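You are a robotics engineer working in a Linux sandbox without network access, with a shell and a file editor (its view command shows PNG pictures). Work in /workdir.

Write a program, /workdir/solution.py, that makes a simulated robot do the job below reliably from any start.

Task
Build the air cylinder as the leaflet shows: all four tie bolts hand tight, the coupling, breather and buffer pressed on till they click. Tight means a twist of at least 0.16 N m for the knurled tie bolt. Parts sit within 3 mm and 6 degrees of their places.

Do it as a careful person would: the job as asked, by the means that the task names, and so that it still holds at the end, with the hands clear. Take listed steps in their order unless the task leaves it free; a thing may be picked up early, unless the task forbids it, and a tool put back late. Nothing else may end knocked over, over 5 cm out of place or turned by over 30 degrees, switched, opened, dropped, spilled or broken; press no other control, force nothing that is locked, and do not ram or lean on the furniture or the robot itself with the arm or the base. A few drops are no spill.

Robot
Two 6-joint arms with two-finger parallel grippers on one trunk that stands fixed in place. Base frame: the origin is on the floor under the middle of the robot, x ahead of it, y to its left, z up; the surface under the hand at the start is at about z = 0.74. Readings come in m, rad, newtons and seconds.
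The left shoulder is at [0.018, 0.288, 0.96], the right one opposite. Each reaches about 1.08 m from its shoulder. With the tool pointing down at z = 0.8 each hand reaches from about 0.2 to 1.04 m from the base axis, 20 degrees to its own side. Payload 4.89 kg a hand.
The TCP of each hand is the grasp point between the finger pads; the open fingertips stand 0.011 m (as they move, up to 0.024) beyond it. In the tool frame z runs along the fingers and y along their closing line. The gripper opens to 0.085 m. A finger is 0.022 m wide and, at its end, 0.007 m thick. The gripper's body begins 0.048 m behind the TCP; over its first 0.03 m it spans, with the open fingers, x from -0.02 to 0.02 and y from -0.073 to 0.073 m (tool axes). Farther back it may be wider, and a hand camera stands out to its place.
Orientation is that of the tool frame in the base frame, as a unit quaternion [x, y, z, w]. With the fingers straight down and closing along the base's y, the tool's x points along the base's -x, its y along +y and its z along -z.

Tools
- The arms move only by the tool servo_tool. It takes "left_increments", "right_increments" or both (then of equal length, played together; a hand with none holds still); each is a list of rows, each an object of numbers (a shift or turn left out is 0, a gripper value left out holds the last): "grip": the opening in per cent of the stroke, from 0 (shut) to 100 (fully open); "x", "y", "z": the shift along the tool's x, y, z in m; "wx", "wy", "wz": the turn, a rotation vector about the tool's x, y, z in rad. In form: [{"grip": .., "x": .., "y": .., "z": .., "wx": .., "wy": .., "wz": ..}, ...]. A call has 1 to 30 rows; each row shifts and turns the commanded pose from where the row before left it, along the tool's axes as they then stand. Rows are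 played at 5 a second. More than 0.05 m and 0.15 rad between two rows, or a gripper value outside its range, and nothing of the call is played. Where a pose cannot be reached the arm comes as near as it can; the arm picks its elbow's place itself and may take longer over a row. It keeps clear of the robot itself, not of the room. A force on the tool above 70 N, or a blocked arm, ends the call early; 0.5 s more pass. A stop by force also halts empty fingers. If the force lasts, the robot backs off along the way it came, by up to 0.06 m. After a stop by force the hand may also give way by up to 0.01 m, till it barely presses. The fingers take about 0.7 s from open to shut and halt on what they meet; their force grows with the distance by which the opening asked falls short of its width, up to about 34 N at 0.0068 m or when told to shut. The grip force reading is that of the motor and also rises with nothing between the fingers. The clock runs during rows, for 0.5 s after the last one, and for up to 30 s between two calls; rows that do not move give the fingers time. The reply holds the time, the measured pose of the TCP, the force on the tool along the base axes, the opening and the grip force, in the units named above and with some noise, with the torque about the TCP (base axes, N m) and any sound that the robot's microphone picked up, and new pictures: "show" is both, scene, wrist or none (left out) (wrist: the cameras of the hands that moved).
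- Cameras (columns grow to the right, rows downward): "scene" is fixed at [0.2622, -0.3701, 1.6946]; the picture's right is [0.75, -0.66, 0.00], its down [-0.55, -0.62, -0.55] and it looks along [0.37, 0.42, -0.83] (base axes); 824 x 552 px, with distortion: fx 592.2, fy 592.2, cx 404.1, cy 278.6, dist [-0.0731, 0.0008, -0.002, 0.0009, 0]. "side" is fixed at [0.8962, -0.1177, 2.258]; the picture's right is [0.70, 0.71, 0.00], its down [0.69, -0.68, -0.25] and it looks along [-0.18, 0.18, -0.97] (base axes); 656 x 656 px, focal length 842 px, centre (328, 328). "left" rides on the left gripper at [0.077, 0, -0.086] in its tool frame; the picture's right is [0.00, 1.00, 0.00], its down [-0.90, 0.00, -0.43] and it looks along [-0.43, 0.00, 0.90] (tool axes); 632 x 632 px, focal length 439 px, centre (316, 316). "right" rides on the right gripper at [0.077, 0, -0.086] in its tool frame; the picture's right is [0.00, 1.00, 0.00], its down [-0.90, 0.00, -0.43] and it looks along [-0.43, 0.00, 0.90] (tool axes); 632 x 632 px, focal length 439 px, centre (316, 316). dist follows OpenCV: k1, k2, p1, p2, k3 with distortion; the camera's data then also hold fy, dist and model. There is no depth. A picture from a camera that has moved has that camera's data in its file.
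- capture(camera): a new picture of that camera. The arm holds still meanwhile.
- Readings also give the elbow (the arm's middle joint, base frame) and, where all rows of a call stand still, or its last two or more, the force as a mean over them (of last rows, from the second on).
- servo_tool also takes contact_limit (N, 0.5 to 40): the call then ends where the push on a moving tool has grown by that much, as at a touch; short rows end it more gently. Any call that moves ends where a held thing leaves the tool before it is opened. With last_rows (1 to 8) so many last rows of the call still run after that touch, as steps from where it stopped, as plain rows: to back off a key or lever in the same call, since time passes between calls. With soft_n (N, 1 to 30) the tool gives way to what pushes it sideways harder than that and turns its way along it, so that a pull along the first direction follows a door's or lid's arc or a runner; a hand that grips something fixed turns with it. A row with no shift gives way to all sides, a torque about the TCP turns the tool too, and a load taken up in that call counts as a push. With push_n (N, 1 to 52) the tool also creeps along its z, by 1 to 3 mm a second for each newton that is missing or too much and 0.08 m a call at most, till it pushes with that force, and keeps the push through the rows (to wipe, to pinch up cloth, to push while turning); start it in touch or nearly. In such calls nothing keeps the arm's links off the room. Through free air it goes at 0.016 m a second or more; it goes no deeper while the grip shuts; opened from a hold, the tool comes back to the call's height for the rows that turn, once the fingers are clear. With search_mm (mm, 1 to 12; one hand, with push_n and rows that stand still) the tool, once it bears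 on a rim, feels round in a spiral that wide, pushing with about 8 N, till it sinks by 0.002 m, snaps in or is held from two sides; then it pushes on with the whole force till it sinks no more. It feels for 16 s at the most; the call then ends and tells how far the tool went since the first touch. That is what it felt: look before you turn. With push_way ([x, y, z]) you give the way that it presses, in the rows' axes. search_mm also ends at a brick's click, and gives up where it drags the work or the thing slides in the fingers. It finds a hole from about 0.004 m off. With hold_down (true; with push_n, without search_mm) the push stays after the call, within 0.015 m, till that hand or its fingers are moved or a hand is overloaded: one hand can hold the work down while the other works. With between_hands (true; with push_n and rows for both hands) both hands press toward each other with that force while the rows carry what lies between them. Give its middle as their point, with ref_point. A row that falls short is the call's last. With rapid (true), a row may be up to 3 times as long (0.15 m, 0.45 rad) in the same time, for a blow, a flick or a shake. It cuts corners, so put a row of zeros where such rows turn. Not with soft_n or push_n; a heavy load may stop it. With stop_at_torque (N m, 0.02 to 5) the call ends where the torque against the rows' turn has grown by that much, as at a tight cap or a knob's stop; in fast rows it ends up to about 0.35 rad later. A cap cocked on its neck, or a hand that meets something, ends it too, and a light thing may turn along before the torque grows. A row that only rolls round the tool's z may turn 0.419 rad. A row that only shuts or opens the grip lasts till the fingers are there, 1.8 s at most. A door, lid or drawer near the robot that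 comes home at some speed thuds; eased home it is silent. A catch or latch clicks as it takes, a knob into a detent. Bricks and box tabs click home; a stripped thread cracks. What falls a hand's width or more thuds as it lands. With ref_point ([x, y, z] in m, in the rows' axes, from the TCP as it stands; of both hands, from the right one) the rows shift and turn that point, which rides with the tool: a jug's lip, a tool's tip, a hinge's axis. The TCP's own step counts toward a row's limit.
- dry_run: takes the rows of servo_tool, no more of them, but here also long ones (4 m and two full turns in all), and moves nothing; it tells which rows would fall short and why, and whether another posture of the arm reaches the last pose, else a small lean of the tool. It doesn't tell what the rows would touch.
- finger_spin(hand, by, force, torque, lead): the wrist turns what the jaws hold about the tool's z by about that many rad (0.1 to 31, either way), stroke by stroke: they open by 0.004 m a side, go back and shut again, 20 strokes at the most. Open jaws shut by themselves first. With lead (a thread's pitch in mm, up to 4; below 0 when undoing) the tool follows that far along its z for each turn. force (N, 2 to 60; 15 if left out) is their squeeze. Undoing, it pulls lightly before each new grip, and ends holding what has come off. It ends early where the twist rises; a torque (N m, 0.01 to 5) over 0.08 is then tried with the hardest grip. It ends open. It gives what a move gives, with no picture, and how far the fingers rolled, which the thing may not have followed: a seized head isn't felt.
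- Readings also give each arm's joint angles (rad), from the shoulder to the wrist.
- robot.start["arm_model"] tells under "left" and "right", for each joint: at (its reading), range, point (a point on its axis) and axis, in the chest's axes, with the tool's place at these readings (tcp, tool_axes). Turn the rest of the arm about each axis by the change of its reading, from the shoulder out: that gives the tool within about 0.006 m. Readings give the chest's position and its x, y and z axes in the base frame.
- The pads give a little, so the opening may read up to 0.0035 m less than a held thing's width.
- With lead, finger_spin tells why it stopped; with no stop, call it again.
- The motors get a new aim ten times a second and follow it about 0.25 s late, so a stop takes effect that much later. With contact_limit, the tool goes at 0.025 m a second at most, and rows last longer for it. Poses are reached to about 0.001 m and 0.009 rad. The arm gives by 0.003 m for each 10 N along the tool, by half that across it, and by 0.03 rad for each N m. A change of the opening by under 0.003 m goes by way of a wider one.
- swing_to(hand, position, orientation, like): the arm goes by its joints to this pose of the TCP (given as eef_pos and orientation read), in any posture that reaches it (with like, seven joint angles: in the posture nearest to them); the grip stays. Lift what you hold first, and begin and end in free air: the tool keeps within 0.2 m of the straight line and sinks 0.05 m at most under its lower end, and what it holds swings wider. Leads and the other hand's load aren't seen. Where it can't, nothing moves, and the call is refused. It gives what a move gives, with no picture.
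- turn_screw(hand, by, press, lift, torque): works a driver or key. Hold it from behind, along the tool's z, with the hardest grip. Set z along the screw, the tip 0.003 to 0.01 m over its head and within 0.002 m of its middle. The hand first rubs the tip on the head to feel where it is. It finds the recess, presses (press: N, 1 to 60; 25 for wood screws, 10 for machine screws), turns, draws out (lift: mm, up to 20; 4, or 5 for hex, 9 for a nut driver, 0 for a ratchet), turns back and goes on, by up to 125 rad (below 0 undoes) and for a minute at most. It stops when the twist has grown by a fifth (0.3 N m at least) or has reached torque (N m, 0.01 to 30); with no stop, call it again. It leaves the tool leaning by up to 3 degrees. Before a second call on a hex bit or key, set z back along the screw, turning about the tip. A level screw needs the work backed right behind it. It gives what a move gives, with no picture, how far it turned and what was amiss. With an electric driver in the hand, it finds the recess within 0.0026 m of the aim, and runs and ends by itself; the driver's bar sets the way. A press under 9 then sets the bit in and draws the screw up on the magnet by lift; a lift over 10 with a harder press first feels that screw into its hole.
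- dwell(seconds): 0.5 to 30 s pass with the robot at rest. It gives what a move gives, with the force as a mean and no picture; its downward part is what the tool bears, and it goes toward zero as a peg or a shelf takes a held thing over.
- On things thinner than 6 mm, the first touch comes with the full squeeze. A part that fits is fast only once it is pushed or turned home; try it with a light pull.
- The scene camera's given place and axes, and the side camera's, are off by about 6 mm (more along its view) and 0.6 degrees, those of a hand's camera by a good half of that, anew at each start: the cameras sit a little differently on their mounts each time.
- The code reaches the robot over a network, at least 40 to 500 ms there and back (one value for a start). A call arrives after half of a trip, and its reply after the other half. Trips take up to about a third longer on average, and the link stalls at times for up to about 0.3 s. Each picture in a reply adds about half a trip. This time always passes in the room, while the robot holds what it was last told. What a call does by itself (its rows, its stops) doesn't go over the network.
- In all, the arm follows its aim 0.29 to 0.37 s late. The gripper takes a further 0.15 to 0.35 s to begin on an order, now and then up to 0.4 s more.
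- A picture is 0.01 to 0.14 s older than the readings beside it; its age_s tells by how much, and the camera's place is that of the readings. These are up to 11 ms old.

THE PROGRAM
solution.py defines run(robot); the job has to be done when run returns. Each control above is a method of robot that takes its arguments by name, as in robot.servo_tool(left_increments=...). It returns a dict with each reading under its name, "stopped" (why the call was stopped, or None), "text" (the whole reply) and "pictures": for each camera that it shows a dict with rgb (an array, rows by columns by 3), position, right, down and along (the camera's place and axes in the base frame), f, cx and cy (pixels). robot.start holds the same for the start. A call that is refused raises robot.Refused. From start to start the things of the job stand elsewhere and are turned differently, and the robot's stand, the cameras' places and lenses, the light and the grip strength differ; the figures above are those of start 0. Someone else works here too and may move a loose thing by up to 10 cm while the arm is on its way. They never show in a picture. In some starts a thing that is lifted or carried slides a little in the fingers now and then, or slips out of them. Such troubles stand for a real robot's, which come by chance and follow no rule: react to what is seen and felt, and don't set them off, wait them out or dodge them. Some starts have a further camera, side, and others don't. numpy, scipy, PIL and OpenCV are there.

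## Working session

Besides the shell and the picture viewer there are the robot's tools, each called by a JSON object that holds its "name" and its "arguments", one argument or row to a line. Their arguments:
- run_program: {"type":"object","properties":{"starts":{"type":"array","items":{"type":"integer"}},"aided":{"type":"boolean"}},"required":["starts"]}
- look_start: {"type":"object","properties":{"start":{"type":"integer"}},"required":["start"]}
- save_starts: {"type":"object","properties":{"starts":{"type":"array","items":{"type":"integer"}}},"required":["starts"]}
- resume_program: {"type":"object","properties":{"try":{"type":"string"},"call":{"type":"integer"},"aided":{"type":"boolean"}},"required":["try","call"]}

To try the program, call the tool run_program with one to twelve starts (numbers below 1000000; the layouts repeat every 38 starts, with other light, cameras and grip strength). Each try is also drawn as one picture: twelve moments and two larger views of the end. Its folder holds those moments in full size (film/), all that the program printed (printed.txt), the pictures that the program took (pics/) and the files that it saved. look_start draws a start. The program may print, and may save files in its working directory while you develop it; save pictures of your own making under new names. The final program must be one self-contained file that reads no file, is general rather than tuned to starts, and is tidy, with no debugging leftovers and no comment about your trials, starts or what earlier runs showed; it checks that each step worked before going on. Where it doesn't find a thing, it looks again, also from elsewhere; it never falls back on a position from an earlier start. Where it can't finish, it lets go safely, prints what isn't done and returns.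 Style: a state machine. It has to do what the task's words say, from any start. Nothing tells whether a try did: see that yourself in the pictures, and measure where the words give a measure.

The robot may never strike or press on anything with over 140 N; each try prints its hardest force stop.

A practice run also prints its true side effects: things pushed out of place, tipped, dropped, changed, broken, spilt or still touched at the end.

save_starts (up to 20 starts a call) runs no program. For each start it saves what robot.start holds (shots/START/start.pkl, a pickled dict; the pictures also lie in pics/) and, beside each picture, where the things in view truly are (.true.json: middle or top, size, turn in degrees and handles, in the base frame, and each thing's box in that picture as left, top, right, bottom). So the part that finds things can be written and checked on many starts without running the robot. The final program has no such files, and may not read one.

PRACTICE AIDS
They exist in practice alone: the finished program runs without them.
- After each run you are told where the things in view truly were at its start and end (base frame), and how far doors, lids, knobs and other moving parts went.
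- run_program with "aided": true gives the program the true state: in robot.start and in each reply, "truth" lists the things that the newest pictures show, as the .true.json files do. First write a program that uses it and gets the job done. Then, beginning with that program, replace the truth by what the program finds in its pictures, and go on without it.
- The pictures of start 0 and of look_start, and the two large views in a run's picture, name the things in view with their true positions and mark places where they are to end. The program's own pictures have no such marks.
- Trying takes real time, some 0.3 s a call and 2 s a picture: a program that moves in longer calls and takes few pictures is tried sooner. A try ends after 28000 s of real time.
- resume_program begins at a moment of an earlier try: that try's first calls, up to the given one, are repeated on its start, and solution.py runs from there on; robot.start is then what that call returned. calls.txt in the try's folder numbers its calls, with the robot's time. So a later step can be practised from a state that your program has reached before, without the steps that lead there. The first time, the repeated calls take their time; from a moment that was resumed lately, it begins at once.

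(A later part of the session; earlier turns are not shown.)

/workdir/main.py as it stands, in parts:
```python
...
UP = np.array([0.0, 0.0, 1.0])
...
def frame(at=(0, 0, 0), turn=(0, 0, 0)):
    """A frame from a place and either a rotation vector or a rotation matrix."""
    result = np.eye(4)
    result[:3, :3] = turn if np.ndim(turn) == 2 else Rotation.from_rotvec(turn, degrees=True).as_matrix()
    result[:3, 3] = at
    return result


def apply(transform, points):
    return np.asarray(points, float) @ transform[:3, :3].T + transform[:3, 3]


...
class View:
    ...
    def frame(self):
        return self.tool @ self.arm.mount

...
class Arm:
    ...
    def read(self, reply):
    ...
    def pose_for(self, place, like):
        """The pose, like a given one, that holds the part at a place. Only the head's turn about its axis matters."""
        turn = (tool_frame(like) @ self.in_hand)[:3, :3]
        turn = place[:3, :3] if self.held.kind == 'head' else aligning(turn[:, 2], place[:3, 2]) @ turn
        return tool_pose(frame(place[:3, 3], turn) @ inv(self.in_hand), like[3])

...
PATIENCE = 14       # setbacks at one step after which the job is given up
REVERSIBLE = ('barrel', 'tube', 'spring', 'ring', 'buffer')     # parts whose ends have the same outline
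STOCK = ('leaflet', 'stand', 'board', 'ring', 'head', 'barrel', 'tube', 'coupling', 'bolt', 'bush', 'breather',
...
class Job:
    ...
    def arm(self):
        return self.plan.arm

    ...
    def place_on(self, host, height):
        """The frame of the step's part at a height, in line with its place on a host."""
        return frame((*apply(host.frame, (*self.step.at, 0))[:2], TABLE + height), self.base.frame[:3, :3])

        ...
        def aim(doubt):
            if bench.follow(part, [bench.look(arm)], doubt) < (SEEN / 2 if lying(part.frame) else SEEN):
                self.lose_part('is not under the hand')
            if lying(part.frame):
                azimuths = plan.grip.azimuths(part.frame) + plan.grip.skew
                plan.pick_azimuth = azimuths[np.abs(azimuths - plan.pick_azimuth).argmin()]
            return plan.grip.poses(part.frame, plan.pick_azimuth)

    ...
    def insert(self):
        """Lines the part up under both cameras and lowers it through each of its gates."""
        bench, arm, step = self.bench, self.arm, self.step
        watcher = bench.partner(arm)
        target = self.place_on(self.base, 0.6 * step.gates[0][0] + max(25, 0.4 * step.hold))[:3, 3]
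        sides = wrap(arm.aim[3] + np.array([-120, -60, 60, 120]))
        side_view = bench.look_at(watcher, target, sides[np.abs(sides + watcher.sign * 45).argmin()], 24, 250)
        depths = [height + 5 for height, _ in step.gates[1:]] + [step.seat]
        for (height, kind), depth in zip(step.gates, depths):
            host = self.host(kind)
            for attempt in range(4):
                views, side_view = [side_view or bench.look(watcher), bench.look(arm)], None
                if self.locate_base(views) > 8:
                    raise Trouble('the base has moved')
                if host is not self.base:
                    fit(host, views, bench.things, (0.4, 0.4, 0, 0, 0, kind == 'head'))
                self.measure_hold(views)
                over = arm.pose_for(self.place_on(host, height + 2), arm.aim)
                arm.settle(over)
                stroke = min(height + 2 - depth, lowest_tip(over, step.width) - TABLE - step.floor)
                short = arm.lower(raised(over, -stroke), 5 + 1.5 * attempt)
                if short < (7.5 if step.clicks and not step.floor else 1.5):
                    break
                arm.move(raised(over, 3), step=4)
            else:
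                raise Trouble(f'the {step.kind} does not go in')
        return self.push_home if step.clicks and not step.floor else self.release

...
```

```bash
cd /workdir && cp -r src tmp/src_033 && python - <<'E'
p='src/f_job.py'; s=open(p).read()
def rep(a,b):
    global s
    assert s.count(a)==1,a
    s=s.replace(a,b)
rep("""REVERSIBLE =""","""PROBES = ((0, 0), (0, 0), (0, 1), (0, -1), (1, 0), (-1, 0))     # shifts ahead and aside for finding a hole by feel
REVERSIBLE =""")
rep("for attempt in range(4):\n                views, side_view","for attempt, probe in enumerate(PROBES):\n                views, side_view")
rep("""                over = arm.pose_for(self.place_on(host, height + 2), arm.aim)
""","""                shift = frame(apply(frame(turn=arm.aim[3] * UP), (*probe, 0)))
                over = arm.pose_for(shift @ self.place_on(host, height + 2), arm.aim)
""")
rep("5 + 1.5 * attempt)","min(5 + 1.5 * attempt, 9))")
open(p,'w').write(s)
E
./mk; awk 'length>120' main.py | wc -l; python -m pyflakes main.py 2>/dev/null | head
```

```text
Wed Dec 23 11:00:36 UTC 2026
0
```

{"name": "run_program", "arguments": {
  "starts": [77,79,80,81,82,86,87,88,90,91,93,95]
}}

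```text
start 77: the program ran to its end; ended at 2417 s after 1037 calls; force stops 0; side effects: none; picture: runs/034_start77/film.png
truly, at the start (base frame, m): cushion ring middle [0.769, -0.276, 0.766], turned -93.0 degrees; cylinder barrel middle [0.703, 0.402, 0.782], turned -153.0 degrees; piston middle [0.788, 0.334, 0.798], turned 154.0 degrees; stop tube middle [0.768, 0.16, 0.751], turned -148.0 degrees; return spring middle [0.713, 0.175, 0.767], turned 149.0 degrees; cylinder head middle [0.932, 0.155, 0.755], turned -175.0 degrees; rod bush middle [0.98, -0.252, 0.748], turned 82.0 degrees; knurled tie bolt middle [0.863, -0.171, 0.81], turned -87.0 degrees; knurled tie bolt middle [0.867, -0.221, 0.81], turned -87.0 degrees; knurled tie bolt middle [0.869, -0.274, 0.81], turned -87.0 degrees; knurled tie bolt middle [0.871, -0.321, 0.81], turned -87.0 degrees; inlet coupling middle [0.707, -0.016, 0.758], turned 60.0 degrees; breather middle [0.682, -0.392, 0.755], turned -68.0 degrees; rod buffer middle [0.83, 0.178, 0.748], turned -174.0 degrees; fittings board middle [0.77, -0.251, 0.754], turned -93.0 degrees
truly, at the end (base frame, m): cushion ring middle [0.856, -0.001, 0.774], turned -82.0 degrees; cylinder barrel middle [0.856, 0.0, 0.808], turned -174.0 degrees; piston middle [0.856, 0.0, 0.835], turned 144.0 degrees; stop tube middle [0.856, 0.0, 0.802], turned -138.0 degrees; return spring middle [0.855, 0.001, 0.818], turned 144.0 degrees; cylinder head middle [0.855, 0.0, 0.86], turned -90.0 degrees; rod bush middle [0.856, 0.0, 0.871], turned 43.0 degrees; knurled tie bolt middle [0.886, 0.03, 0.825], turned -144.0 degrees; knurled tie bolt middle [0.826, -0.03, 0.825], turned -155.0 degrees; knurled tie bolt middle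 [0.886, -0.03, 0.825], turned -175.0 degrees; knurled tie bolt middle [0.826, 0.03, 0.825], turned -148.0 degrees; inlet coupling middle [0.802, 0.0, 0.773], turned 51.0 degrees; breather middle [0.824, 0.0, 0.868], turned -107.0 degrees; rod buffer middle [0.856, 0.0, 0.892], turned -174.0 degrees
Setback: the bolt slipped out of the fingers
Setback: the breather is not under the hand
The air cylinder is built.

start 79: the program ran to its end; ended at 2151 s after 1001 calls; force stops 0; side effects: none; picture: runs/034_start79/film.png
truly, at the start (base frame, m): cushion ring middle [0.741, -0.196, 0.766], turned -86.0 degrees; cylinder barrel middle [0.805, 0.41, 0.782], turned -136.0 degrees; piston middle [0.729, 0.245, 0.798], turned 138.0 degrees; stop tube middle [0.958, 0.232, 0.751], turned -96.0 degrees; return spring middle [0.813, 0.565, 0.767], turned 50.0 degrees; cylinder head middle [0.947, 0.454, 0.755], turned -153.0 degrees; rod bush middle [0.908, -0.036, 0.748], turned 45.0 degrees; knurled tie bolt middle [0.894, -0.123, 0.81], turned -101.0 degrees; knurled tie bolt middle [0.886, -0.173, 0.81], turned -101.0 degrees; knurled tie bolt middle [0.875, -0.224, 0.81], turned -101.0 degrees; knurled tie bolt middle [0.866, -0.271, 0.81], turned -101.0 degrees; inlet coupling middle [0.969, -0.218, 0.758], turned 131.0 degrees; breather middle [0.659, -0.167, 0.755], turned -121.0 degrees; rod buffer middle [0.819, 0.226, 0.748], turned -76.0 degrees; fittings board middle [0.739, -0.171, 0.754], turned -86.0 degrees; bolt stand middle [0.88, -0.198, 0.765], turned -101.0 degrees
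truly, at the end (base frame, m): cushion ring middle [0.855, 0.1, 0.774], turned -65.0 degrees; cylinder barrel middle [0.855, 0.1, 0.808], turned -158.0 degrees; piston middle [0.855, 0.1, 0.835], turned 135.0 degrees; stop tube middle [0.855, 0.1, 0.802], turned -106.0 degrees; return spring middle [0.854, 0.101, 0.818], turned 25.0 degrees; cylinder head middle [0.855, 0.1, 0.86], turned -90.0 degrees; rod bush middle [0.855, 0.1, 0.871], turned 57.0 degrees; knurled tie bolt middle [0.885, 0.13, 0.825], turned 154.0 degrees; knurled tie bolt middle [0.825, 0.07, 0.825], turned -116.0 degrees; knurled tie bolt middle [0.885, 0.07, 0.825], turned 176.0 degrees; knurled tie bolt middle [0.825, 0.13, 0.825], turned -103.0 degrees; inlet coupling middle [0.801, 0.1, 0.773], turned 101.0 degrees; breather middle [0.824, 0.1, 0.868], turned -161.0 degrees; rod buffer middle [0.855, 0.1, 0.892], turned 19.0 degrees
Setback: the piston slipped out of the fingers
Setback: the buffer slipped out of the fingers
The air cylinder is built.

start 80: the program ran to its end; ended at 2201 s after 1105 calls; force stops 0; side effects: none; picture: runs/034_start80/film.png
truly, at the start (base frame, m): cushion ring middle [0.699, -0.328, 0.766], turned -94.0 degrees; cylinder barrel middle [0.917, -0.076, 0.782], turned 148.0 degrees; piston middle [0.762, 0.423, 0.798], turned 55.0 degrees; stop tube middle [0.867, 0.157, 0.751], turned -122.0 degrees; return spring middle [0.7, 0.338, 0.767], turned -168.0 degrees; cylinder head middle [0.741, 0.192, 0.755], turned 20.0 degrees; rod bush middle [0.799, -0.457, 0.748], turned 54.0 degrees; knurled tie bolt middle [0.83, -0.177, 0.81], turned -64.0 degrees; knurled tie bolt middle [0.854, -0.222, 0.81], turned -64.0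 degrees; knurled tie bolt middle [0.877, -0.269, 0.81], turned -64.0 degrees; knurled tie bolt middle [0.898, -0.311, 0.81], turned -64.0 degrees; inlet coupling middle [0.599, 0.024, 0.758], turned -16.0 degrees; breather middle [0.652, -0.042, 0.755], turned 171.0 degrees; rod buffer middle [0.816, -0.387, 0.748], turned 55.0 degrees; fittings board middle [0.701, -0.303, 0.754], turned -94.0 degrees
truly, at the end (base frame, m): cushion ring middle [0.807, -0.001, 0.774], turned -85.0 degrees; cylinder barrel middle [0.805, -0.077, 0.778], turned -167.0 degrees; piston middle [0.807, 0.0, 0.835], turned 26.0 degrees; stop tube middle [0.807, -0.001, 0.802], turned -121.0 degrees; return spring middle [0.807, 0.0, 0.817], turned 172.0 degrees; cylinder head middle [0.807, 0.0, 0.859], turned -91.0 degrees; rod bush middle [0.807, 0.0, 0.87], turned 78.0 degrees; knurled tie bolt middle [0.838, 0.029, 0.824], turned -69.0 degrees; knurled tie bolt middle [0.777, -0.03, 0.824], turned 29.0 degrees; knurled tie bolt middle [0.837, -0.031, 0.824], turned -100.0 degrees; knurled tie bolt middle [0.778, 0.03, 0.824], turned -63.0 degrees; inlet coupling middle [0.753, 0.001, 0.773], turned 2.0 degrees; breather middle [0.776, 0.001, 0.867], turned -144.0 degrees; rod buffer middle [0.807, 0.0, 0.892], turned 74.0 degrees
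The air cylinder is built.

start 81: the program ran to its end; ended at 2134 s after 872 calls; force stops 0; side effects: none; picture: runs/034_start81/film.png
truly, at the start (base frame, m): cushion ring middle [0.798, -0.444, 0.766], turned -107.0 degrees; cylinder barrel middle [0.703, 0.067, 0.782], turned -143.0 degrees; piston middle [0.872, 0.059, 0.798], turned -165.0 degrees; stop tube middle [0.761, 0.318, 0.751], turned 11.0 degrees; return spring middle [0.748, 0.255, 0.767], turned 38.0 degrees; cylinder head middle [0.903, 0.335, 0.755], turned 148.0 degrees; rod bush middle [0.646, -0.395, 0.748], turned 125.0 degrees; knurled tie bolt middle [0.938, -0.266, 0.81], turned -90.0 degrees; knurled tie bolt middle [0.94, -0.316, 0.81], turned -90.0 degrees; knurled tie bolt middle [0.94, -0.369, 0.81], turned -90.0 degrees; knurled tie bolt middle [0.94, -0.416, 0.81], turned -90.0 degrees; inlet coupling middle [0.676, -0.248, 0.758], turned -47.0 degrees; breather middle [0.669, -0.04, 0.755], turned -60.0 degrees; rod buffer middle [0.802, 0.049, 0.748], turned 92.0 degrees; cylinder base middle [0.8, -0.1, 0.758], turned -90.0 degrees; fittings board middle [0.805, -0.42, 0.754], turned -107.0 degrees
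truly, at the end (base frame, m): cushion ring middle [0.805, -0.1, 0.775], turned -87.0 degrees; cylinder barrel middle [0.805, -0.1, 0.808], turned -164.0 degrees; piston middle [0.805, -0.101, 0.835], turned -166.0 degrees; stop tube middle [0.805, -0.101, 0.802], turned 53.0 degrees; return spring middle [0.805, -0.099, 0.818], turned 22.0 degrees; cylinder head middle [0.805, -0.1, 0.86], turned -91.0 degrees; rod bush middle [0.805, -0.1, 0.871], turned 146.0 degrees; knurled tie bolt middle [0.836, -0.07, 0.825], turned -174.0 degrees; knurled tie bolt middle [0.775, -0.13, 0.825], turned -140.0 degrees; knurled tie bolt middle [0.835, -0.13, 0.825], turned 161.0 degrees; knurled tie bolt middle [0.776, -0.07, 0.825], turned -134.0 degrees; inlet coupling middle [0.751, -0.1, 0.773], turned -41.0 degrees; breather middle [0.774, -0.099, 0.868], turned 62.0 degrees; rod buffer middle [0.805, -0.1, 0.892], turned 82.0 degrees
Setback: the breather is not under the hand
The air cylinder is built.

start 82: the program ran to its end; ended at 2367 s after 1016 calls; force stops 0; side effects: none; picture: runs/034_start82/film.png
truly, at the start (base frame, m): cushion ring middle [0.733, -0.223, 0.766], turned -78.0 degrees; cylinder barrel middle [0.971, 0.113, 0.782], turned -132.0 degrees; piston middle [0.662, 0.064, 0.798], turned -12.0 degrees; stop tube middle [0.761, 0.183, 0.751], turned -115.0 degrees; return spring middle [0.802, 0.374, 0.767], turned 19.0 degrees; cylinder head middle [0.935, 0.213, 0.755], turned 83.0 degrees; rod bush middle [0.617, -0.022, 0.748], turned 114.0 degrees; knurled tie bolt middle [0.911, -0.127, 0.81], turned -79.0 degrees; knurled tie bolt middle [0.923, -0.176, 0.81], turned -79.0 degrees; knurled tie bolt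 middle [0.933, -0.227, 0.81], turned -79.0 degrees; knurled tie bolt middle [0.942, -0.274, 0.81], turned -79.0 degrees; inlet coupling middle [0.701, 0.003, 0.758], turned 178.0 degrees; breather middle [0.613, -0.278, 0.755], turned 13.0 degrees; rod buffer middle [0.7, 0.188, 0.748], turned 5.0 degrees; cylinder base middle [0.8, 0.05, 0.758], turned -90.0 degrees; fittings board middle [0.728, -0.198, 0.754], turned -78.0 degrees
truly, at the end (base frame, m): cushion ring middle [0.805, 0.049, 0.774], turned -79.0 degrees; cylinder barrel middle [0.805, 0.05, 0.808], turned -133.0 degrees; piston middle [0.805, 0.05, 0.835], turned -2.0 degrees; stop tube middle [0.805, 0.05, 0.802], turned -105.0 degrees; return spring middle [0.804, 0.05, 0.818], turned -7.0 degrees; cylinder head middle [0.805, 0.05, 0.86], turned -90.0 degrees; rod bush middle [0.805, 0.05, 0.871], turned 95.0 degrees; knurled tie bolt middle [0.836, 0.08, 0.825], turned -179.0 degrees; knurled tie bolt middle [0.775, 0.02, 0.825], turned -137.0 degrees; knurled tie bolt middle [0.835, 0.02, 0.825], turned 173.0 degrees; knurled tie bolt middle [0.776, 0.08, 0.825], turned -134.0 degrees; inlet coupling middle [0.751, 0.05, 0.773], turned 159.0 degrees; breather middle [0.774, 0.05, 0.868], turned -71.0 degrees; rod buffer middle [0.805, 0.05, 0.892], turned 4.0 degrees
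Setback: the head slipped out of the fingers
Setback: the breather does not go in
Setback: the breather does not go in
Setback: the breather slipped out of the fingers
The air cylinder is built.

start 86: the program ran to its end; ended at 2728 s after 1089 calls; force stops 0; side effects: none; picture: runs/034_start86/film.png
truly, at the start (base frame, m): cushion ring middle [0.741, -0.235, 0.766], turned -87.0 degrees; cylinder barrel middle [0.85, 0.568, 0.782], turned -18.0 degrees; piston middle [0.939, 0.234, 0.798], turned -56.0 degrees; stop tube middle [0.674, 0.226, 0.751], turned -85.0 degrees; return spring middle [0.803, 0.328, 0.767], turned 132.0 degrees; cylinder head middle [0.896, 0.335, 0.755], turned -121.0 degrees; rod bush middle [0.931, -0.056, 0.748], turned 125.0 degrees; knurled tie bolt middle [0.878, -0.157, 0.81], turned -100.0 degrees; knurled tie bolt middle [0.87, -0.207, 0.81], turned -100.0 degrees; knurled tie bolt middle [0.861, -0.258, 0.81], turned -100.0 degrees; knurled tie bolt middle [0.852, -0.305, 0.81], turned -100.0 degrees; inlet coupling middle [0.766, -0.04, 0.758], turned 44.0 degrees; breather middle [1.002, 0.02, 0.755], turned 9.0 degrees; rod buffer middle [0.703, 0.123, 0.748], turned 125.0 degrees; fittings board middle [0.74, -0.21, 0.754], turned -87.0 degrees; cylinder base middle [0.85, 0.1, 0.758], turned -90.0 degrees
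truly, at the end (base frame, m): cushion ring middle [0.854, 0.1, 0.774], turned -87.0 degrees; cylinder barrel middle [0.855, 0.1, 0.808], turned -48.0 degrees; piston middle [0.855, 0.1, 0.835], turned -66.0 degrees; stop tube middle [0.855, 0.1, 0.802], turned -89.0 degrees; return spring middle [0.854, 0.1, 0.818], turned 152.0 degrees; cylinder head middle [0.855, 0.1, 0.86], turned -90.0 degrees; rod bush middle [0.855, 0.1, 0.871], turned 134.0 degrees; knurled tie bolt middle [0.885, 0.129, 0.825], turned 166.0 degrees; knurled tie bolt middle [0.825, 0.07, 0.825], turned -116.0 degrees; knurled tie bolt middle [0.885, 0.069, 0.825], turned -140.0 degrees; knurled tie bolt middle [0.825, 0.13, 0.825], turned -109.0 degrees; inlet coupling middle [0.801, 0.1, 0.773], turned 33.0 degrees; breather middle [0.824, 0.1, 0.868], turned 66.0 degrees; rod buffer middle [0.855, 0.1, 0.892], turned 125.0 degrees
Setback: the spring slipped out of the fingers
Setback: the spring slipped out of the fingers
The air cylinder is built.

start 87: the program ran to its end; ended at 1921 s after 807 calls; force stops 0; side effects: none; picture: runs/034_start87/film.png
truly, at the start (base frame, m): cushion ring middle [0.745, -0.231, 0.766], turned -79.0 degrees; cylinder barrel middle [0.797, 0.383, 0.782], turned 134.0 degrees; piston middle [0.811, 0.264, 0.798], turned 14.0 degrees; stop tube middle [0.762, 0.201, 0.751], turned 82.0 degrees; return spring middle [0.769, 0.498, 0.767], turned 113.0 degrees; cylinder head middle [0.967, 0.224, 0.755], turned -139.0 degrees; rod bush middle [0.683, -0.406, 0.748], turned 101.0 degrees; knurled tie bolt middle [0.902, -0.19, 0.81], turned -79.0 degrees; knurled tie bolt middle [0.913, -0.239, 0.81], turned -79.0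 degrees; knurled tie bolt middle [0.922, -0.29, 0.81], turned -79.0 degrees; knurled tie bolt middle [0.931, -0.337, 0.81], turned -79.0 degrees; inlet coupling middle [0.668, -0.02, 0.758], turned 138.0 degrees; breather middle [0.645, 0.163, 0.755], turned 162.0 degrees; rod buffer middle [0.663, 0.044, 0.748], turned 36.0 degrees; fittings board middle [0.74, -0.207, 0.754], turned -79.0 degrees; cylinder base middle [0.8, 0.05, 0.758], turned -90.0 degrees
truly, at the end (base frame, m): cushion ring middle [0.806, 0.051, 0.774], turned -80.0 degrees; cylinder barrel middle [0.805, 0.05, 0.808], turned 113.0 degrees; piston middle [0.805, 0.05, 0.835], turned 4.0 degrees; stop tube middle [0.805, 0.05, 0.802], turned 78.0 degrees; return spring middle [0.806, 0.051, 0.818], turned 88.0 degrees; cylinder head middle [0.805, 0.051, 0.86], turned -90.0 degrees; rod bush middle [0.805, 0.05, 0.871], turned 122.0 degrees; knurled tie bolt middle [0.835, 0.08, 0.825], turned -174.0 degrees; knurled tie bolt middle [0.775, 0.02, 0.825], turned -140.0 degrees; knurled tie bolt middle [0.835, 0.02, 0.825], turned -63.0 degrees; knurled tie bolt middle [0.775, 0.08, 0.825], turned -127.0 degrees; inlet coupling middle [0.751, 0.05, 0.773], turned 131.0 degrees; breather middle [0.774, 0.051, 0.868], turned 95.0 degrees; rod buffer middle [0.805, 0.05, 0.892], turned 46.0 degrees
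The air cylinder is built.

start 88: the program ran to its end; ended at 1918 s after 846 calls; force stops 0; side effects: none; picture: runs/034_start88/film.png
truly, at the start (base frame, m): cushion ring middle [0.718, -0.209, 0.766], turned -93.0 degrees; cylinder barrel middle [0.651, 0.085, 0.782], turned -148.0 degrees; piston middle [0.668, 0.347, 0.798], turned -24.0 degrees; stop tube middle [0.891, 0.215, 0.751], turned -92.0 degrees; return spring middle [0.898, 0.488, 0.767], turned 8.0 degrees; cylinder head middle [0.887, 0.352, 0.755], turned -51.0 degrees; rod bush middle [0.639, -0.017, 0.748], turned -150.0 degrees; knurled tie bolt middle [0.819, -0.139, 0.81], turned -58.0 degrees; knurled tie bolt middle [0.846, -0.181, 0.81], turned -58.0 degrees; knurled tie bolt middle [0.874, -0.225, 0.81], turned -58.0 degrees; knurled tie bolt middle [0.899, -0.266, 0.81], turned -58.0 degrees; inlet coupling middle [0.766, -0.035, 0.758], turned -114.0 degrees; breather middle [0.727, 0.223, 0.755], turned -92.0 degrees; rod buffer middle [0.624, -0.177, 0.748], turned 146.0 degrees; cylinder base middle [0.8, 0.1, 0.758], turned -90.0 degrees; fittings board middle [0.72, -0.184, 0.754], turned -93.0 degrees
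truly, at the end (base frame, m): cushion ring middle [0.805, 0.099, 0.774], turned -93.0 degrees; cylinder barrel middle [0.804, 0.1, 0.808], turned -144.0 degrees; piston middle [0.804, 0.1, 0.835], turned -34.0 degrees; stop tube middle [0.804, 0.099, 0.802], turned -113.0 degrees; return spring middle [0.803, 0.1, 0.818], turned -6.0 degrees; cylinder head middle [0.804, 0.1, 0.86], turned -90.0 degrees; rod bush middle [0.804, 0.1, 0.871], turned -131.0 degrees; knurled tie bolt middle [0.835, 0.129, 0.825], turned -65.0 degrees; knurled tie bolt middle [0.775, 0.069, 0.825], turned -34.0 degrees; knurled tie bolt middle [0.835, 0.069, 0.825], turned -59.0 degrees; knurled tie bolt middle [0.775, 0.129, 0.825], turned -69.0 degrees; inlet coupling middle [0.751, 0.099, 0.773], turned -125.0 degrees; breather middle [0.773, 0.1, 0.868], turned -154.0 degrees; rod buffer middle [0.804, 0.1, 0.892], turned 172.0 degrees
The air cylinder is built.

start 90: the program ran to its end; ended at 1907 s after 883 calls; force stops 0; side effects: none; picture: runs/034_start90/film.png
truly, at the start (base frame, m): cushion ring middle [0.769, -0.454, 0.766], turned -77.0 degrees; cylinder barrel middle [0.845, 0.064, 0.782], turned 85.0 degrees; piston middle [0.796, 0.132, 0.798], turned -13.0 degrees; stop tube middle [0.717, 0.13, 0.751], turned -144.0 degrees; return spring middle [0.931, 0.254, 0.767], turned -65.0 degrees; cylinder head middle [0.809, 0.313, 0.755], turned -4.0 degrees; rod bush middle [0.713, -0.217, 0.748], turned 122.0 degrees; knurled tie bolt middle [0.891, -0.275, 0.81], turned -95.0 degrees; knurled tie bolt middle [0.889, -0.325, 0.81], turned -95.0 degrees; knurled tie bolt middle [0.884, -0.377, 0.81], turned -95.0 degrees; knurled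 tie bolt middle [0.88, -0.425, 0.81], turned -95.0 degrees; inlet coupling middle [0.693, 0.012, 0.758], turned 12.0 degrees; breather middle [0.926, -0.487, 0.755], turned -11.0 degrees; rod buffer middle [0.654, -0.291, 0.748], turned -163.0 degrees; cylinder base middle [0.8, -0.1, 0.758], turned -90.0 degrees
truly, at the end (base frame, m): cushion ring middle [0.805, -0.1, 0.774], turned -57.0 degrees; cylinder barrel middle [0.805, -0.1, 0.808], turned 86.0 degrees; piston middle [0.806, -0.1, 0.835], turned -13.0 degrees; stop tube middle [0.805, -0.1, 0.802], turned 175.0 degrees; return spring middle [0.805, -0.1, 0.818], turned -71.0 degrees; cylinder head middle [0.805, -0.1, 0.86], turned -90.0 degrees; rod bush middle [0.805, -0.1, 0.871], turned 119.0 degrees; knurled tie bolt middle [0.835, -0.07, 0.825], turned 179.0 degrees; knurled tie bolt middle [0.775, -0.13, 0.825], turned -137.0 degrees; knurled tie bolt middle [0.835, -0.13, 0.825], turned 167.0 degrees; knurled tie bolt middle [0.775, -0.07, 0.825], turned -146.0 degrees; inlet coupling middle [0.751, -0.1, 0.773], turned 24.0 degrees; breather middle [0.774, -0.1, 0.868], turned 124.0 degrees; rod buffer middle [0.806, -0.1, 0.892], turned -153.0 degrees
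Setback: the head is not under the hand
The air cylinder is built.

start 91: the program ran to its end; ended at 1859 s after 786 calls; force stops 0; side effects: none; picture: runs/034_start91/film.png
truly, at the start (base frame, m): cushion ring middle [0.672, -0.366, 0.766], turned -81.0 degrees; cylinder barrel middle [0.639, 0.002, 0.782], turned -178.0 degrees; piston middle [0.971, 0.162, 0.798], turned 1.0 degrees; stop tube middle [0.872, 0.164, 0.751], turned 105.0 degrees; return spring middle [0.85, 0.272, 0.767], turned 81.0 degrees; cylinder head middle [0.779, 0.129, 0.755], turned -70.0 degrees; rod bush middle [0.687, -0.499, 0.748], turned 59.0 degrees; knurled tie bolt middle [0.82, -0.267, 0.81], turned -97.0 degrees; knurled tie bolt middle [0.816, -0.317, 0.81], turned -97.0 degrees; knurled tie bolt middle [0.809, -0.369, 0.81], turned -97.0 degrees; knurled tie bolt middle [0.803, -0.416, 0.81], turned -97.0 degrees; inlet coupling middle [0.822, -0.513, 0.758], turned -5.0 degrees; breather middle [0.953, -0.287, 0.755], turned -111.0 degrees; rod buffer middle [0.729, -0.178, 0.748], turned -179.0 degrees; fittings board middle [0.668, -0.341, 0.754], turned -81.0 degrees; cylinder base middle [0.8, -0.05, 0.758], turned -90.0 degrees
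truly, at the end (base frame, m): cushion ring middle [0.805, -0.051, 0.774], turned -71.0 degrees; cylinder barrel middle [0.805, -0.05, 0.808], turned -159.0 degrees; piston middle [0.805, -0.05, 0.835], turned 1.0 degrees; stop tube middle [0.805, -0.05, 0.802], turned 103.0 degrees; return spring middle [0.805, -0.05, 0.818], turned 71.0 degrees; cylinder head middle [0.805, -0.05, 0.86], turned -90.0 degrees; rod bush middle [0.805, -0.05, 0.871], turned 139.0 degrees; knurled tie bolt middle [0.836, -0.02, 0.825], turned 177.0 degrees; knurled tie bolt middle [0.775, -0.08, 0.825], turned -140.0 degrees; knurled tie bolt middle [0.835, -0.08, 0.825], turned 150.0 degrees; knurled tie bolt middle [0.776, -0.02, 0.825], turned -151.0 degrees; inlet coupling middle [0.751, -0.05, 0.773], turned 20.0 degrees; breather middle [0.774, -0.05, 0.868], turned -38.0 degrees; rod buffer middle [0.805, -0.05, 0.892], turned -169.0 degrees; fittings board middle [0.668, -0.341, 0.754], turned -81.0 degrees
The air cylinder is built.

start 93: the program ran to its end; ended at 1994 s after 937 calls; force stops 0; side effects: none; picture: runs/034_start93/film.png
truly, at the start (base frame, m): cushion ring middle [0.769, -0.39, 0.766], turned -75.0 degrees; cylinder barrel middle [0.714, 0.224, 0.782], turned 14.0 degrees; piston middle [0.923, -0.012, 0.798], turned 91.0 degrees; stop tube middle [0.674, 0.042, 0.751], turned 0.0 degrees; return spring middle [0.897, 0.21, 0.767], turned 146.0 degrees; cylinder head middle [0.649, 0.365, 0.755], turned -92.0 degrees; rod bush middle [0.901, -0.486, 0.748], turned -2.0 degrees; knurled tie bolt middle [0.919, -0.221, 0.81], turned -99.0 degrees; knurled tie bolt middle [0.912, -0.271, 0.81], turned -99.0 degrees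; knurled tie bolt middle [0.903, -0.323, 0.81], turned -99.0 degrees; knurled tie bolt middle [0.896, -0.37, 0.81], turned -99.0 degrees; inlet coupling middle [0.702, -0.214, 0.758], turned -10.0 degrees; breather middle [0.624, -0.474, 0.755], turned 52.0 degrees; rod buffer middle [0.678, -0.149, 0.748], turned -52.0 degrees; fittings board middle [0.763, -0.365, 0.754], turned -75.0 degrees; cylinder base middle [0.8, -0.1, 0.758], turned -90.0 degrees
truly, at the end (base frame, m): cushion ring middle [0.806, -0.102, 0.774], turned -55.0 degrees; cylinder barrel middle [0.806, -0.101, 0.808], turned 12.0 degrees; piston middle [0.806, -0.101, 0.835], turned 81.0 degrees; stop tube middle [0.806, -0.101, 0.802], turned -16.0 degrees; return spring middle [0.806, -0.101, 0.818], turned 138.0 degrees; cylinder head middle [0.806, -0.101, 0.86], turned -90.0 degrees; rod bush middle [0.806, -0.101, 0.871], turned 24.0 degrees; knurled tie bolt middle [0.836, -0.071, 0.825], turned -174.0 degrees; knurled tie bolt middle [0.776, -0.131, 0.825], turned -138.0 degrees; knurled tie bolt middle [0.836, -0.131, 0.825], turned 173.0 degrees; knurled tie bolt middle [0.776, -0.071, 0.825], turned -63.0 degrees; inlet coupling middle [0.752, -0.102, 0.773], turned -9.0 degrees; breather middle [0.775, -0.101, 0.868], turned -17.0 degrees; rod buffer middle [0.806, -0.101, 0.892], turned -53.0 degrees
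Setback: the bolt slipped out of the fingers
Setback: the bolt slipped out of the fingers
The air cylinder is built.

start 95: the program ran to its end; ended at 2216 s after 961 calls; force stops 0; side effects: none; picture: runs/034_start95/film.png
truly, at the start (base frame, m): cushion ring middle [0.781, -0.444, 0.766], turned -94.0 degrees; cylinder barrel middle [0.74, -0.059, 0.782], turned 98.0 degrees; piston middle [0.702, 0.247, 0.798], turned 1.0 degrees; stop tube middle [0.796, 0.027, 0.751], turned 7.0 degrees; return spring middle [0.959, 0.018, 0.767], turned 45.0 degrees; cylinder head middle [0.907, 0.189, 0.755], turned -175.0 degrees; rod bush middle [0.707, -0.512, 0.748], turned 0.0 degrees; knurled tie bolt middle [0.897, -0.337, 0.81], turned -98.0 degrees; knurled tie bolt middle [0.891, -0.387, 0.81], turned -98.0 degrees; knurled tie bolt middle [0.884, -0.438, 0.81], turned -98.0 degrees; knurled tie bolt middle [0.877, -0.486, 0.81], turned -98.0 degrees; inlet coupling middle [0.742, -0.174, 0.758], turned -35.0 degrees; breather middle [0.923, -0.281, 0.755], turned 115.0 degrees; rod buffer middle [0.964, -0.096, 0.748], turned -118.0 degrees; cylinder base middle [0.85, -0.1, 0.758], turned -90.0 degrees; fittings board middle [0.782, -0.419, 0.754], turned -94.0 degrees
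truly, at the end (base frame, m): cushion ring middle [0.855, -0.1, 0.774], turned -75.0 degrees; cylinder barrel middle [0.855, -0.1, 0.808], turned 88.0 degrees; piston middle [0.855, -0.1, 0.835], turned -33.0 degrees; stop tube middle [0.855, -0.1, 0.802], turned -22.0 degrees; return spring middle [0.855, -0.1, 0.818], turned 47.0 degrees; cylinder head middle [0.855, -0.1, 0.86], turned -91.0 degrees; rod bush middle [0.855, -0.1, 0.871], turned 29.0 degrees; knurled tie bolt middle [0.886, -0.071, 0.825], turned -158.0 degrees; knurled tie bolt middle [0.825, -0.129, 0.825], turned -146.0 degrees; knurled tie bolt middle [0.885, -0.131, 0.825], turned 149.0 degrees; knurled tie bolt middle [0.826, -0.069, 0.825], turned -150.0 degrees; inlet coupling middle [0.801, -0.099, 0.773], turned -58.0 degrees; breather middle [0.824, -0.099, 0.868], turned 109.0 degrees; rod buffer middle [0.855, -0.1, 0.892], turned 173.0 degrees
Setback: the bolt slipped out of the fingers
Setback: the bolt is not in its place
Setback: the breather slipped out of the fingers
The air cylinder is built.
```

```bash
cd /workdir && W=170 ./lg 034_start80 | awk '/^INSPECT barrel/{f=1} /^INSPECT bush/{f=0} f' | sed "s/{'contact_limit': \([0-9.]*\)}/cl\1/" | head -130
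```

```text
INSPECT barrel #103 t=265
APPROACH barrel #106 t=273
 plan right 5 20 20 
GRASP barrel #108 t=279
 fit24 barrel 0.62 at [916.9 -75.9 740 ] d [-0.3 0.2 0 ] lean 0.0 
 #111 r cl5 [916.2 -75.7 820.1 19.8 5.1 0.1] F [-0.4 1.4 -0.2] T0.02 gap 66.5
 fit25 barrel 0.70 at [917.1 -75.7 740 ] d [0.1 0.2 0 ] lean 0.0 
 #118 r {} [917 -74.7 820.4 20 4.8 -0.3] F [0.2 0 -0.1] T0.00 gap 49.7
CARRY barrel #119 t=296
INSERT barrel #120 t=301
 fit27 barrel 0.59 at [803.8 -1.2 793.1] d [-0.1 0.4 -0 ] lean 0.3 
 fit28 barrel 0.59 at [803.8 -1.2 793.1] d [-0.1 0.4 -0 ] lean 0.3 
 #126 r cl5.0 [804.5 0 846.4 19.8 4.9 -0.4] F [0.9 -0.3 0.4] T0.00 gap 49.7
RELEASE barrel #126 t=313
VERIFY barrel #128 t=317
 fit30 barrel 0.58 at [804.4 -0.2 766 ] d [-0.5 -0.2 0 ] lean 0.6 
INSPECT piston #131 t=321
APPROACH piston #134 t=331
 plan left 0 0 -20 
GRASP piston #136 t=336
 fit33 piston 0.53 at [761.7 423 740 ] d [0 -0.1 0 ] lean 0.0 
 #139 l cl5 [761.6 424 853.7 0.2 0.2 -0.2] F [-1.1 -0.2 -0.4] T0.01 gap 28.0
 fit34 piston 0.53 at [761.6 422.9 740 ] d [-0 -0 0.] lean 0.0 
 #146 l {} [762.4 422.7 855.2 -0 0.3 0.1] F [0 0.2 0.1] T-0.01 gap 11.5
CARRY piston #147 t=353
INSERT piston #149 t=361
 fit36 barrel 0.02 at [804.8 -0.2 766 ] d [0.1 0 0 ] lean 0.6 
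 fit37 piston 0.36 at [805.1 1.1 860.8] d [-0 2.4 -9 ] lean 1.5 
 fit38 piston 0.25 at [803.5 -0.8 867.6] d [-1.6 0.5 -2.2] lean 1.3 
 #157 l cl5.0 [805 0.6 910.9 -20.1 1.6 -0.8] F [0 1.1 1.5] T-0.03 gap 11.4 r22 CONTACT
 fit40 barrel 0.02 at [804.9 -0.2 766 ] d [0.1 -0 0 ] lean 0.6 
 fit41 piston 0.68 at [806.4 1.4 845.1] d [2.1 1.5 -10.2] lean 1.6 
 fit42 piston 0.41 at [805.7 0.8 854.5] d [1.4 0.9 -0.9] lean 1.1 
 #162 l cl6.5 [806.1 -1.2 910.7 -20.1 1.1 -2.1] F [0 -0.8 -1.4] T-0.01 gap 11.4
RELEASE piston #162 t=393
VERIFY piston #164 t=396
 fit44 piston 0.73 at [806.9 -2.1 776.2] d [1.8 -2.1 -0.8] lean 0.3 
EXAMINE piston #167 t=400
 fit46 piston 0.68 at [806.9 -2.2 776.6] d [1.8 -2.1 -0.4] lean 0.1 
 fit47 piston 0.69 at [807 -2.4 776.6] d [1.9 -2.2 -3.4] lean 0.1 
APPROACH piston #178 t=434
 plan right 0 30 20 
GRASP piston #180 t=441
 fit48 piston 0.55 at [806.8 -2.5 776.6] d [-0.2 -0.1 -0 ] lean 0.1 
 #183 r cl5 [805.4 -2.4 891.3 29.8 0.3 -0.2] F [-0.1 0.3 -0.4] T-0.02 gap 27.9
 fit49 piston 0.51 at [806.4 -2.3 776.6] d [-0.4 0.1 -0 ] lean 0.1 
 #190 r {} [806.3 -1.8 891.1 30 0.2 -0.1] F [0.1 -0.4 -0.2] T0.01 gap 11.8
CARRY piston #191 t=458
INSERT piston #192 t=462
 fit51 barrel 0.02 at [805.2 -0.4 766 ] d [0.1 -0.1 0 ] lean 0.6 
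 fit52 piston 0.48 at [805.4 -1.3 869.3] d [0.8 0.3 0.1] lean 0.3 
 fit53 piston 0.49 at [805.4 -1.3 869.3] d [0.8 0.3 0.1] lean 0.5 
 #198 r cl5.0 [805.4 -0.2 891 20.3 -0.2 0.3] F [-1.2 0.7 1.3] T-0.02 gap 11.8
RELEASE piston #198 t=478
VERIFY piston #200 t=481
 fit55 piston 0.73 at [804.8 -0.2 775.7] d [-0.3 -0.3 -1.3] lean 0.2 
INSPECT tube #203 t=485
APPROACH tube #206 t=495
 plan left 0 -20 -20 
GRASP tube #208 t=502
 fit58 tube 0.62 at [866.9 156.9 740 ] d [0.1 -0.2 0 ] lean 0.0 
 #211 l cl5 [867.3 156.6 773.3 -19.9 0.2 -0.1] F [-0.8 -0.3 -0.3] T-0.02 gap 34.4
 fit59 tube 0.53 at [867 156.7 740 ] d [0 -0.2 0 ] lean 0.0 
 #215 l {} [867.2 156.6 773.4 -19.9 0.2 -0.1] F [-0.3 0 0.1] T0.01 gap 18.8
CARRY tube #216 t=515
INSERT tube #217 t=522
 fit61 piston 0.61 at [804.9 -0.3 775.7] d [0.1 -0.1 0 ] lean 0.2 
 fit62 tube 0.63 at [804.1 -0.6 910.3] d [-0.1 -0 0.5] lean 1.8 
 fit63 tube 0.63 at [804.1 -0.5 910.2] d [-0.1 -0 0.4] lean 1.3 
 #224 l cl5.0 [806.4 0.3 877.6 -19.9 -1.3 0.1] F [-0.4 -0.1 0.6] T0.01 gap 18.8
RELEASE tube #224 t=537
VERIFY tube #226 t=541
 fit65 tube behind glass 0.01 at [804.8 -0.4 791 ] d [-0.2 -0.3 0 ] lean 0.0 
 fit66 tube 0.58 at [804.7 -0.5 790.6] d [-0.3 -0.4 -0.4] lean 0.0 
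INSPECT spring #229 t=545
APPROACH spring #232 t=554
 plan left 0 -10 -20 
GRASP spring #234 t=559
 fit69 spring 0.65 at [700.5 337.9 740 ] d [-0.1 -0.2 0 ] lean 0.0 
 #237 l cl5 [700.7 339 808.5 -9.8 0.4 -0.1] F [-0.3 -0.5 -0.2] T0.02 gap 46.6
 fit70 spring 0.66 at [700.5 337.9 740 ] d [0 -0.1 0 ] lean 0.0 
 #244 l {} [700.8 338 808.1 -10.2 -0.3 0.3] F [0.1 0.1 0.3] T0.03 gap 29.8
CARRY spring #245 t=576
INSERT spring #247 t=584
 fit72 piston 0.70 at [804.9 -0.3 775.7] d [-0.1 0.1 0 ] lean 0.2 
 fit73 spring 0.48 at [805.3 -1.4 908.9] d [1.5 -0.8 0.3] lean 2.5 
 fit74 spring 0.40 at [804.2 -1 908.6] d [0.4 -0.4 -0 ] lean 0.1 
 #253 l cl5.0 [807.8 -1.4 877 -20.2 -2.6 0 ] F [0.1 -0.4 -0.3] T0.01 gap 28.5
RELEASE spring #253 t=600
VERIFY spring #255 t=604
 fit76 spring 0.44 at [804.2 0 791.2] d [-1 0.1 0.2] lean 0.3 
CENTRE spring #258 t=608
 fit77 spring 0.44 at [803.8 0.6 791 ] d [-1.4 0.7 0 ] lean 0.0 
INSPECT head #260 t=610
 vent 0.41 0.05 0.04 0.02 
APPROACH head #263 t=618
 plan left 0 90 -20 
GRASP head #265 t=627
 fit79 head 0.59 at [741.1 192.3 740 ] d [0.1 -0.1 0 ] lean 0.0 
 #268 l cl5 [742.3 191.5 782.5 90.2 0 0.2] F [-0.4 0.3 0 ] T-0.02 gap 54.5
 fit80 head 0.51 at [741.3 192.7 740 ] d [0.2 0.3 0 ] lean 0.0 
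 #273 l {} [741.4 192.7 783.2 90 -0.1 -0.4] F [-0.1 0.1 0.1] T-0.03 gap 37.9
CARRY head #274 t=642
INSERT head #276 t=651
 fit82 piston 0.67 at [805 -0.1 775.7] d [0.1 0.1 0 ] lean 0.2 
 fit83 head 0.53 at [803.3 -0.6 911.5] d [-0.1 0 0.3] lean 0.3 
 fit84 head 0.53 at [803.3 -0.6 911.5] d [-0.1 0 0.3] lean 0.3 
 #284 l cl5.0 [803 -0.3 899.6 -18.9 0.2 -0.1] F [-0.4 0.6 -2.4] T0.03 gap 37.9
 fit86 barrel 0.02 at [804.9 -0.4 766 ] d [0.1 0 0 ] lean 0.6 
 fit87 head 0.59 at [803 -0.4 856.8] d [-0.1 0.1 -0 ] lean 0.1 
 fit88 head 0.60 at [803 -0.4 856.8] d [-0.1 0.1 -0 ] lean 0.2 
 #291 l cl5.0 [805.3 0.3 889 -18.9 0.2 0.2] F [-0.4 0.6 -2.5] T0.02 gap 37.9
RELEASE head #291 t=676
VERIFY head #293 t=680
 fit90 head 0.67 at [805.7 0.2 844.4] d [0.5 0.1 -0.6] lean 0.4 
```

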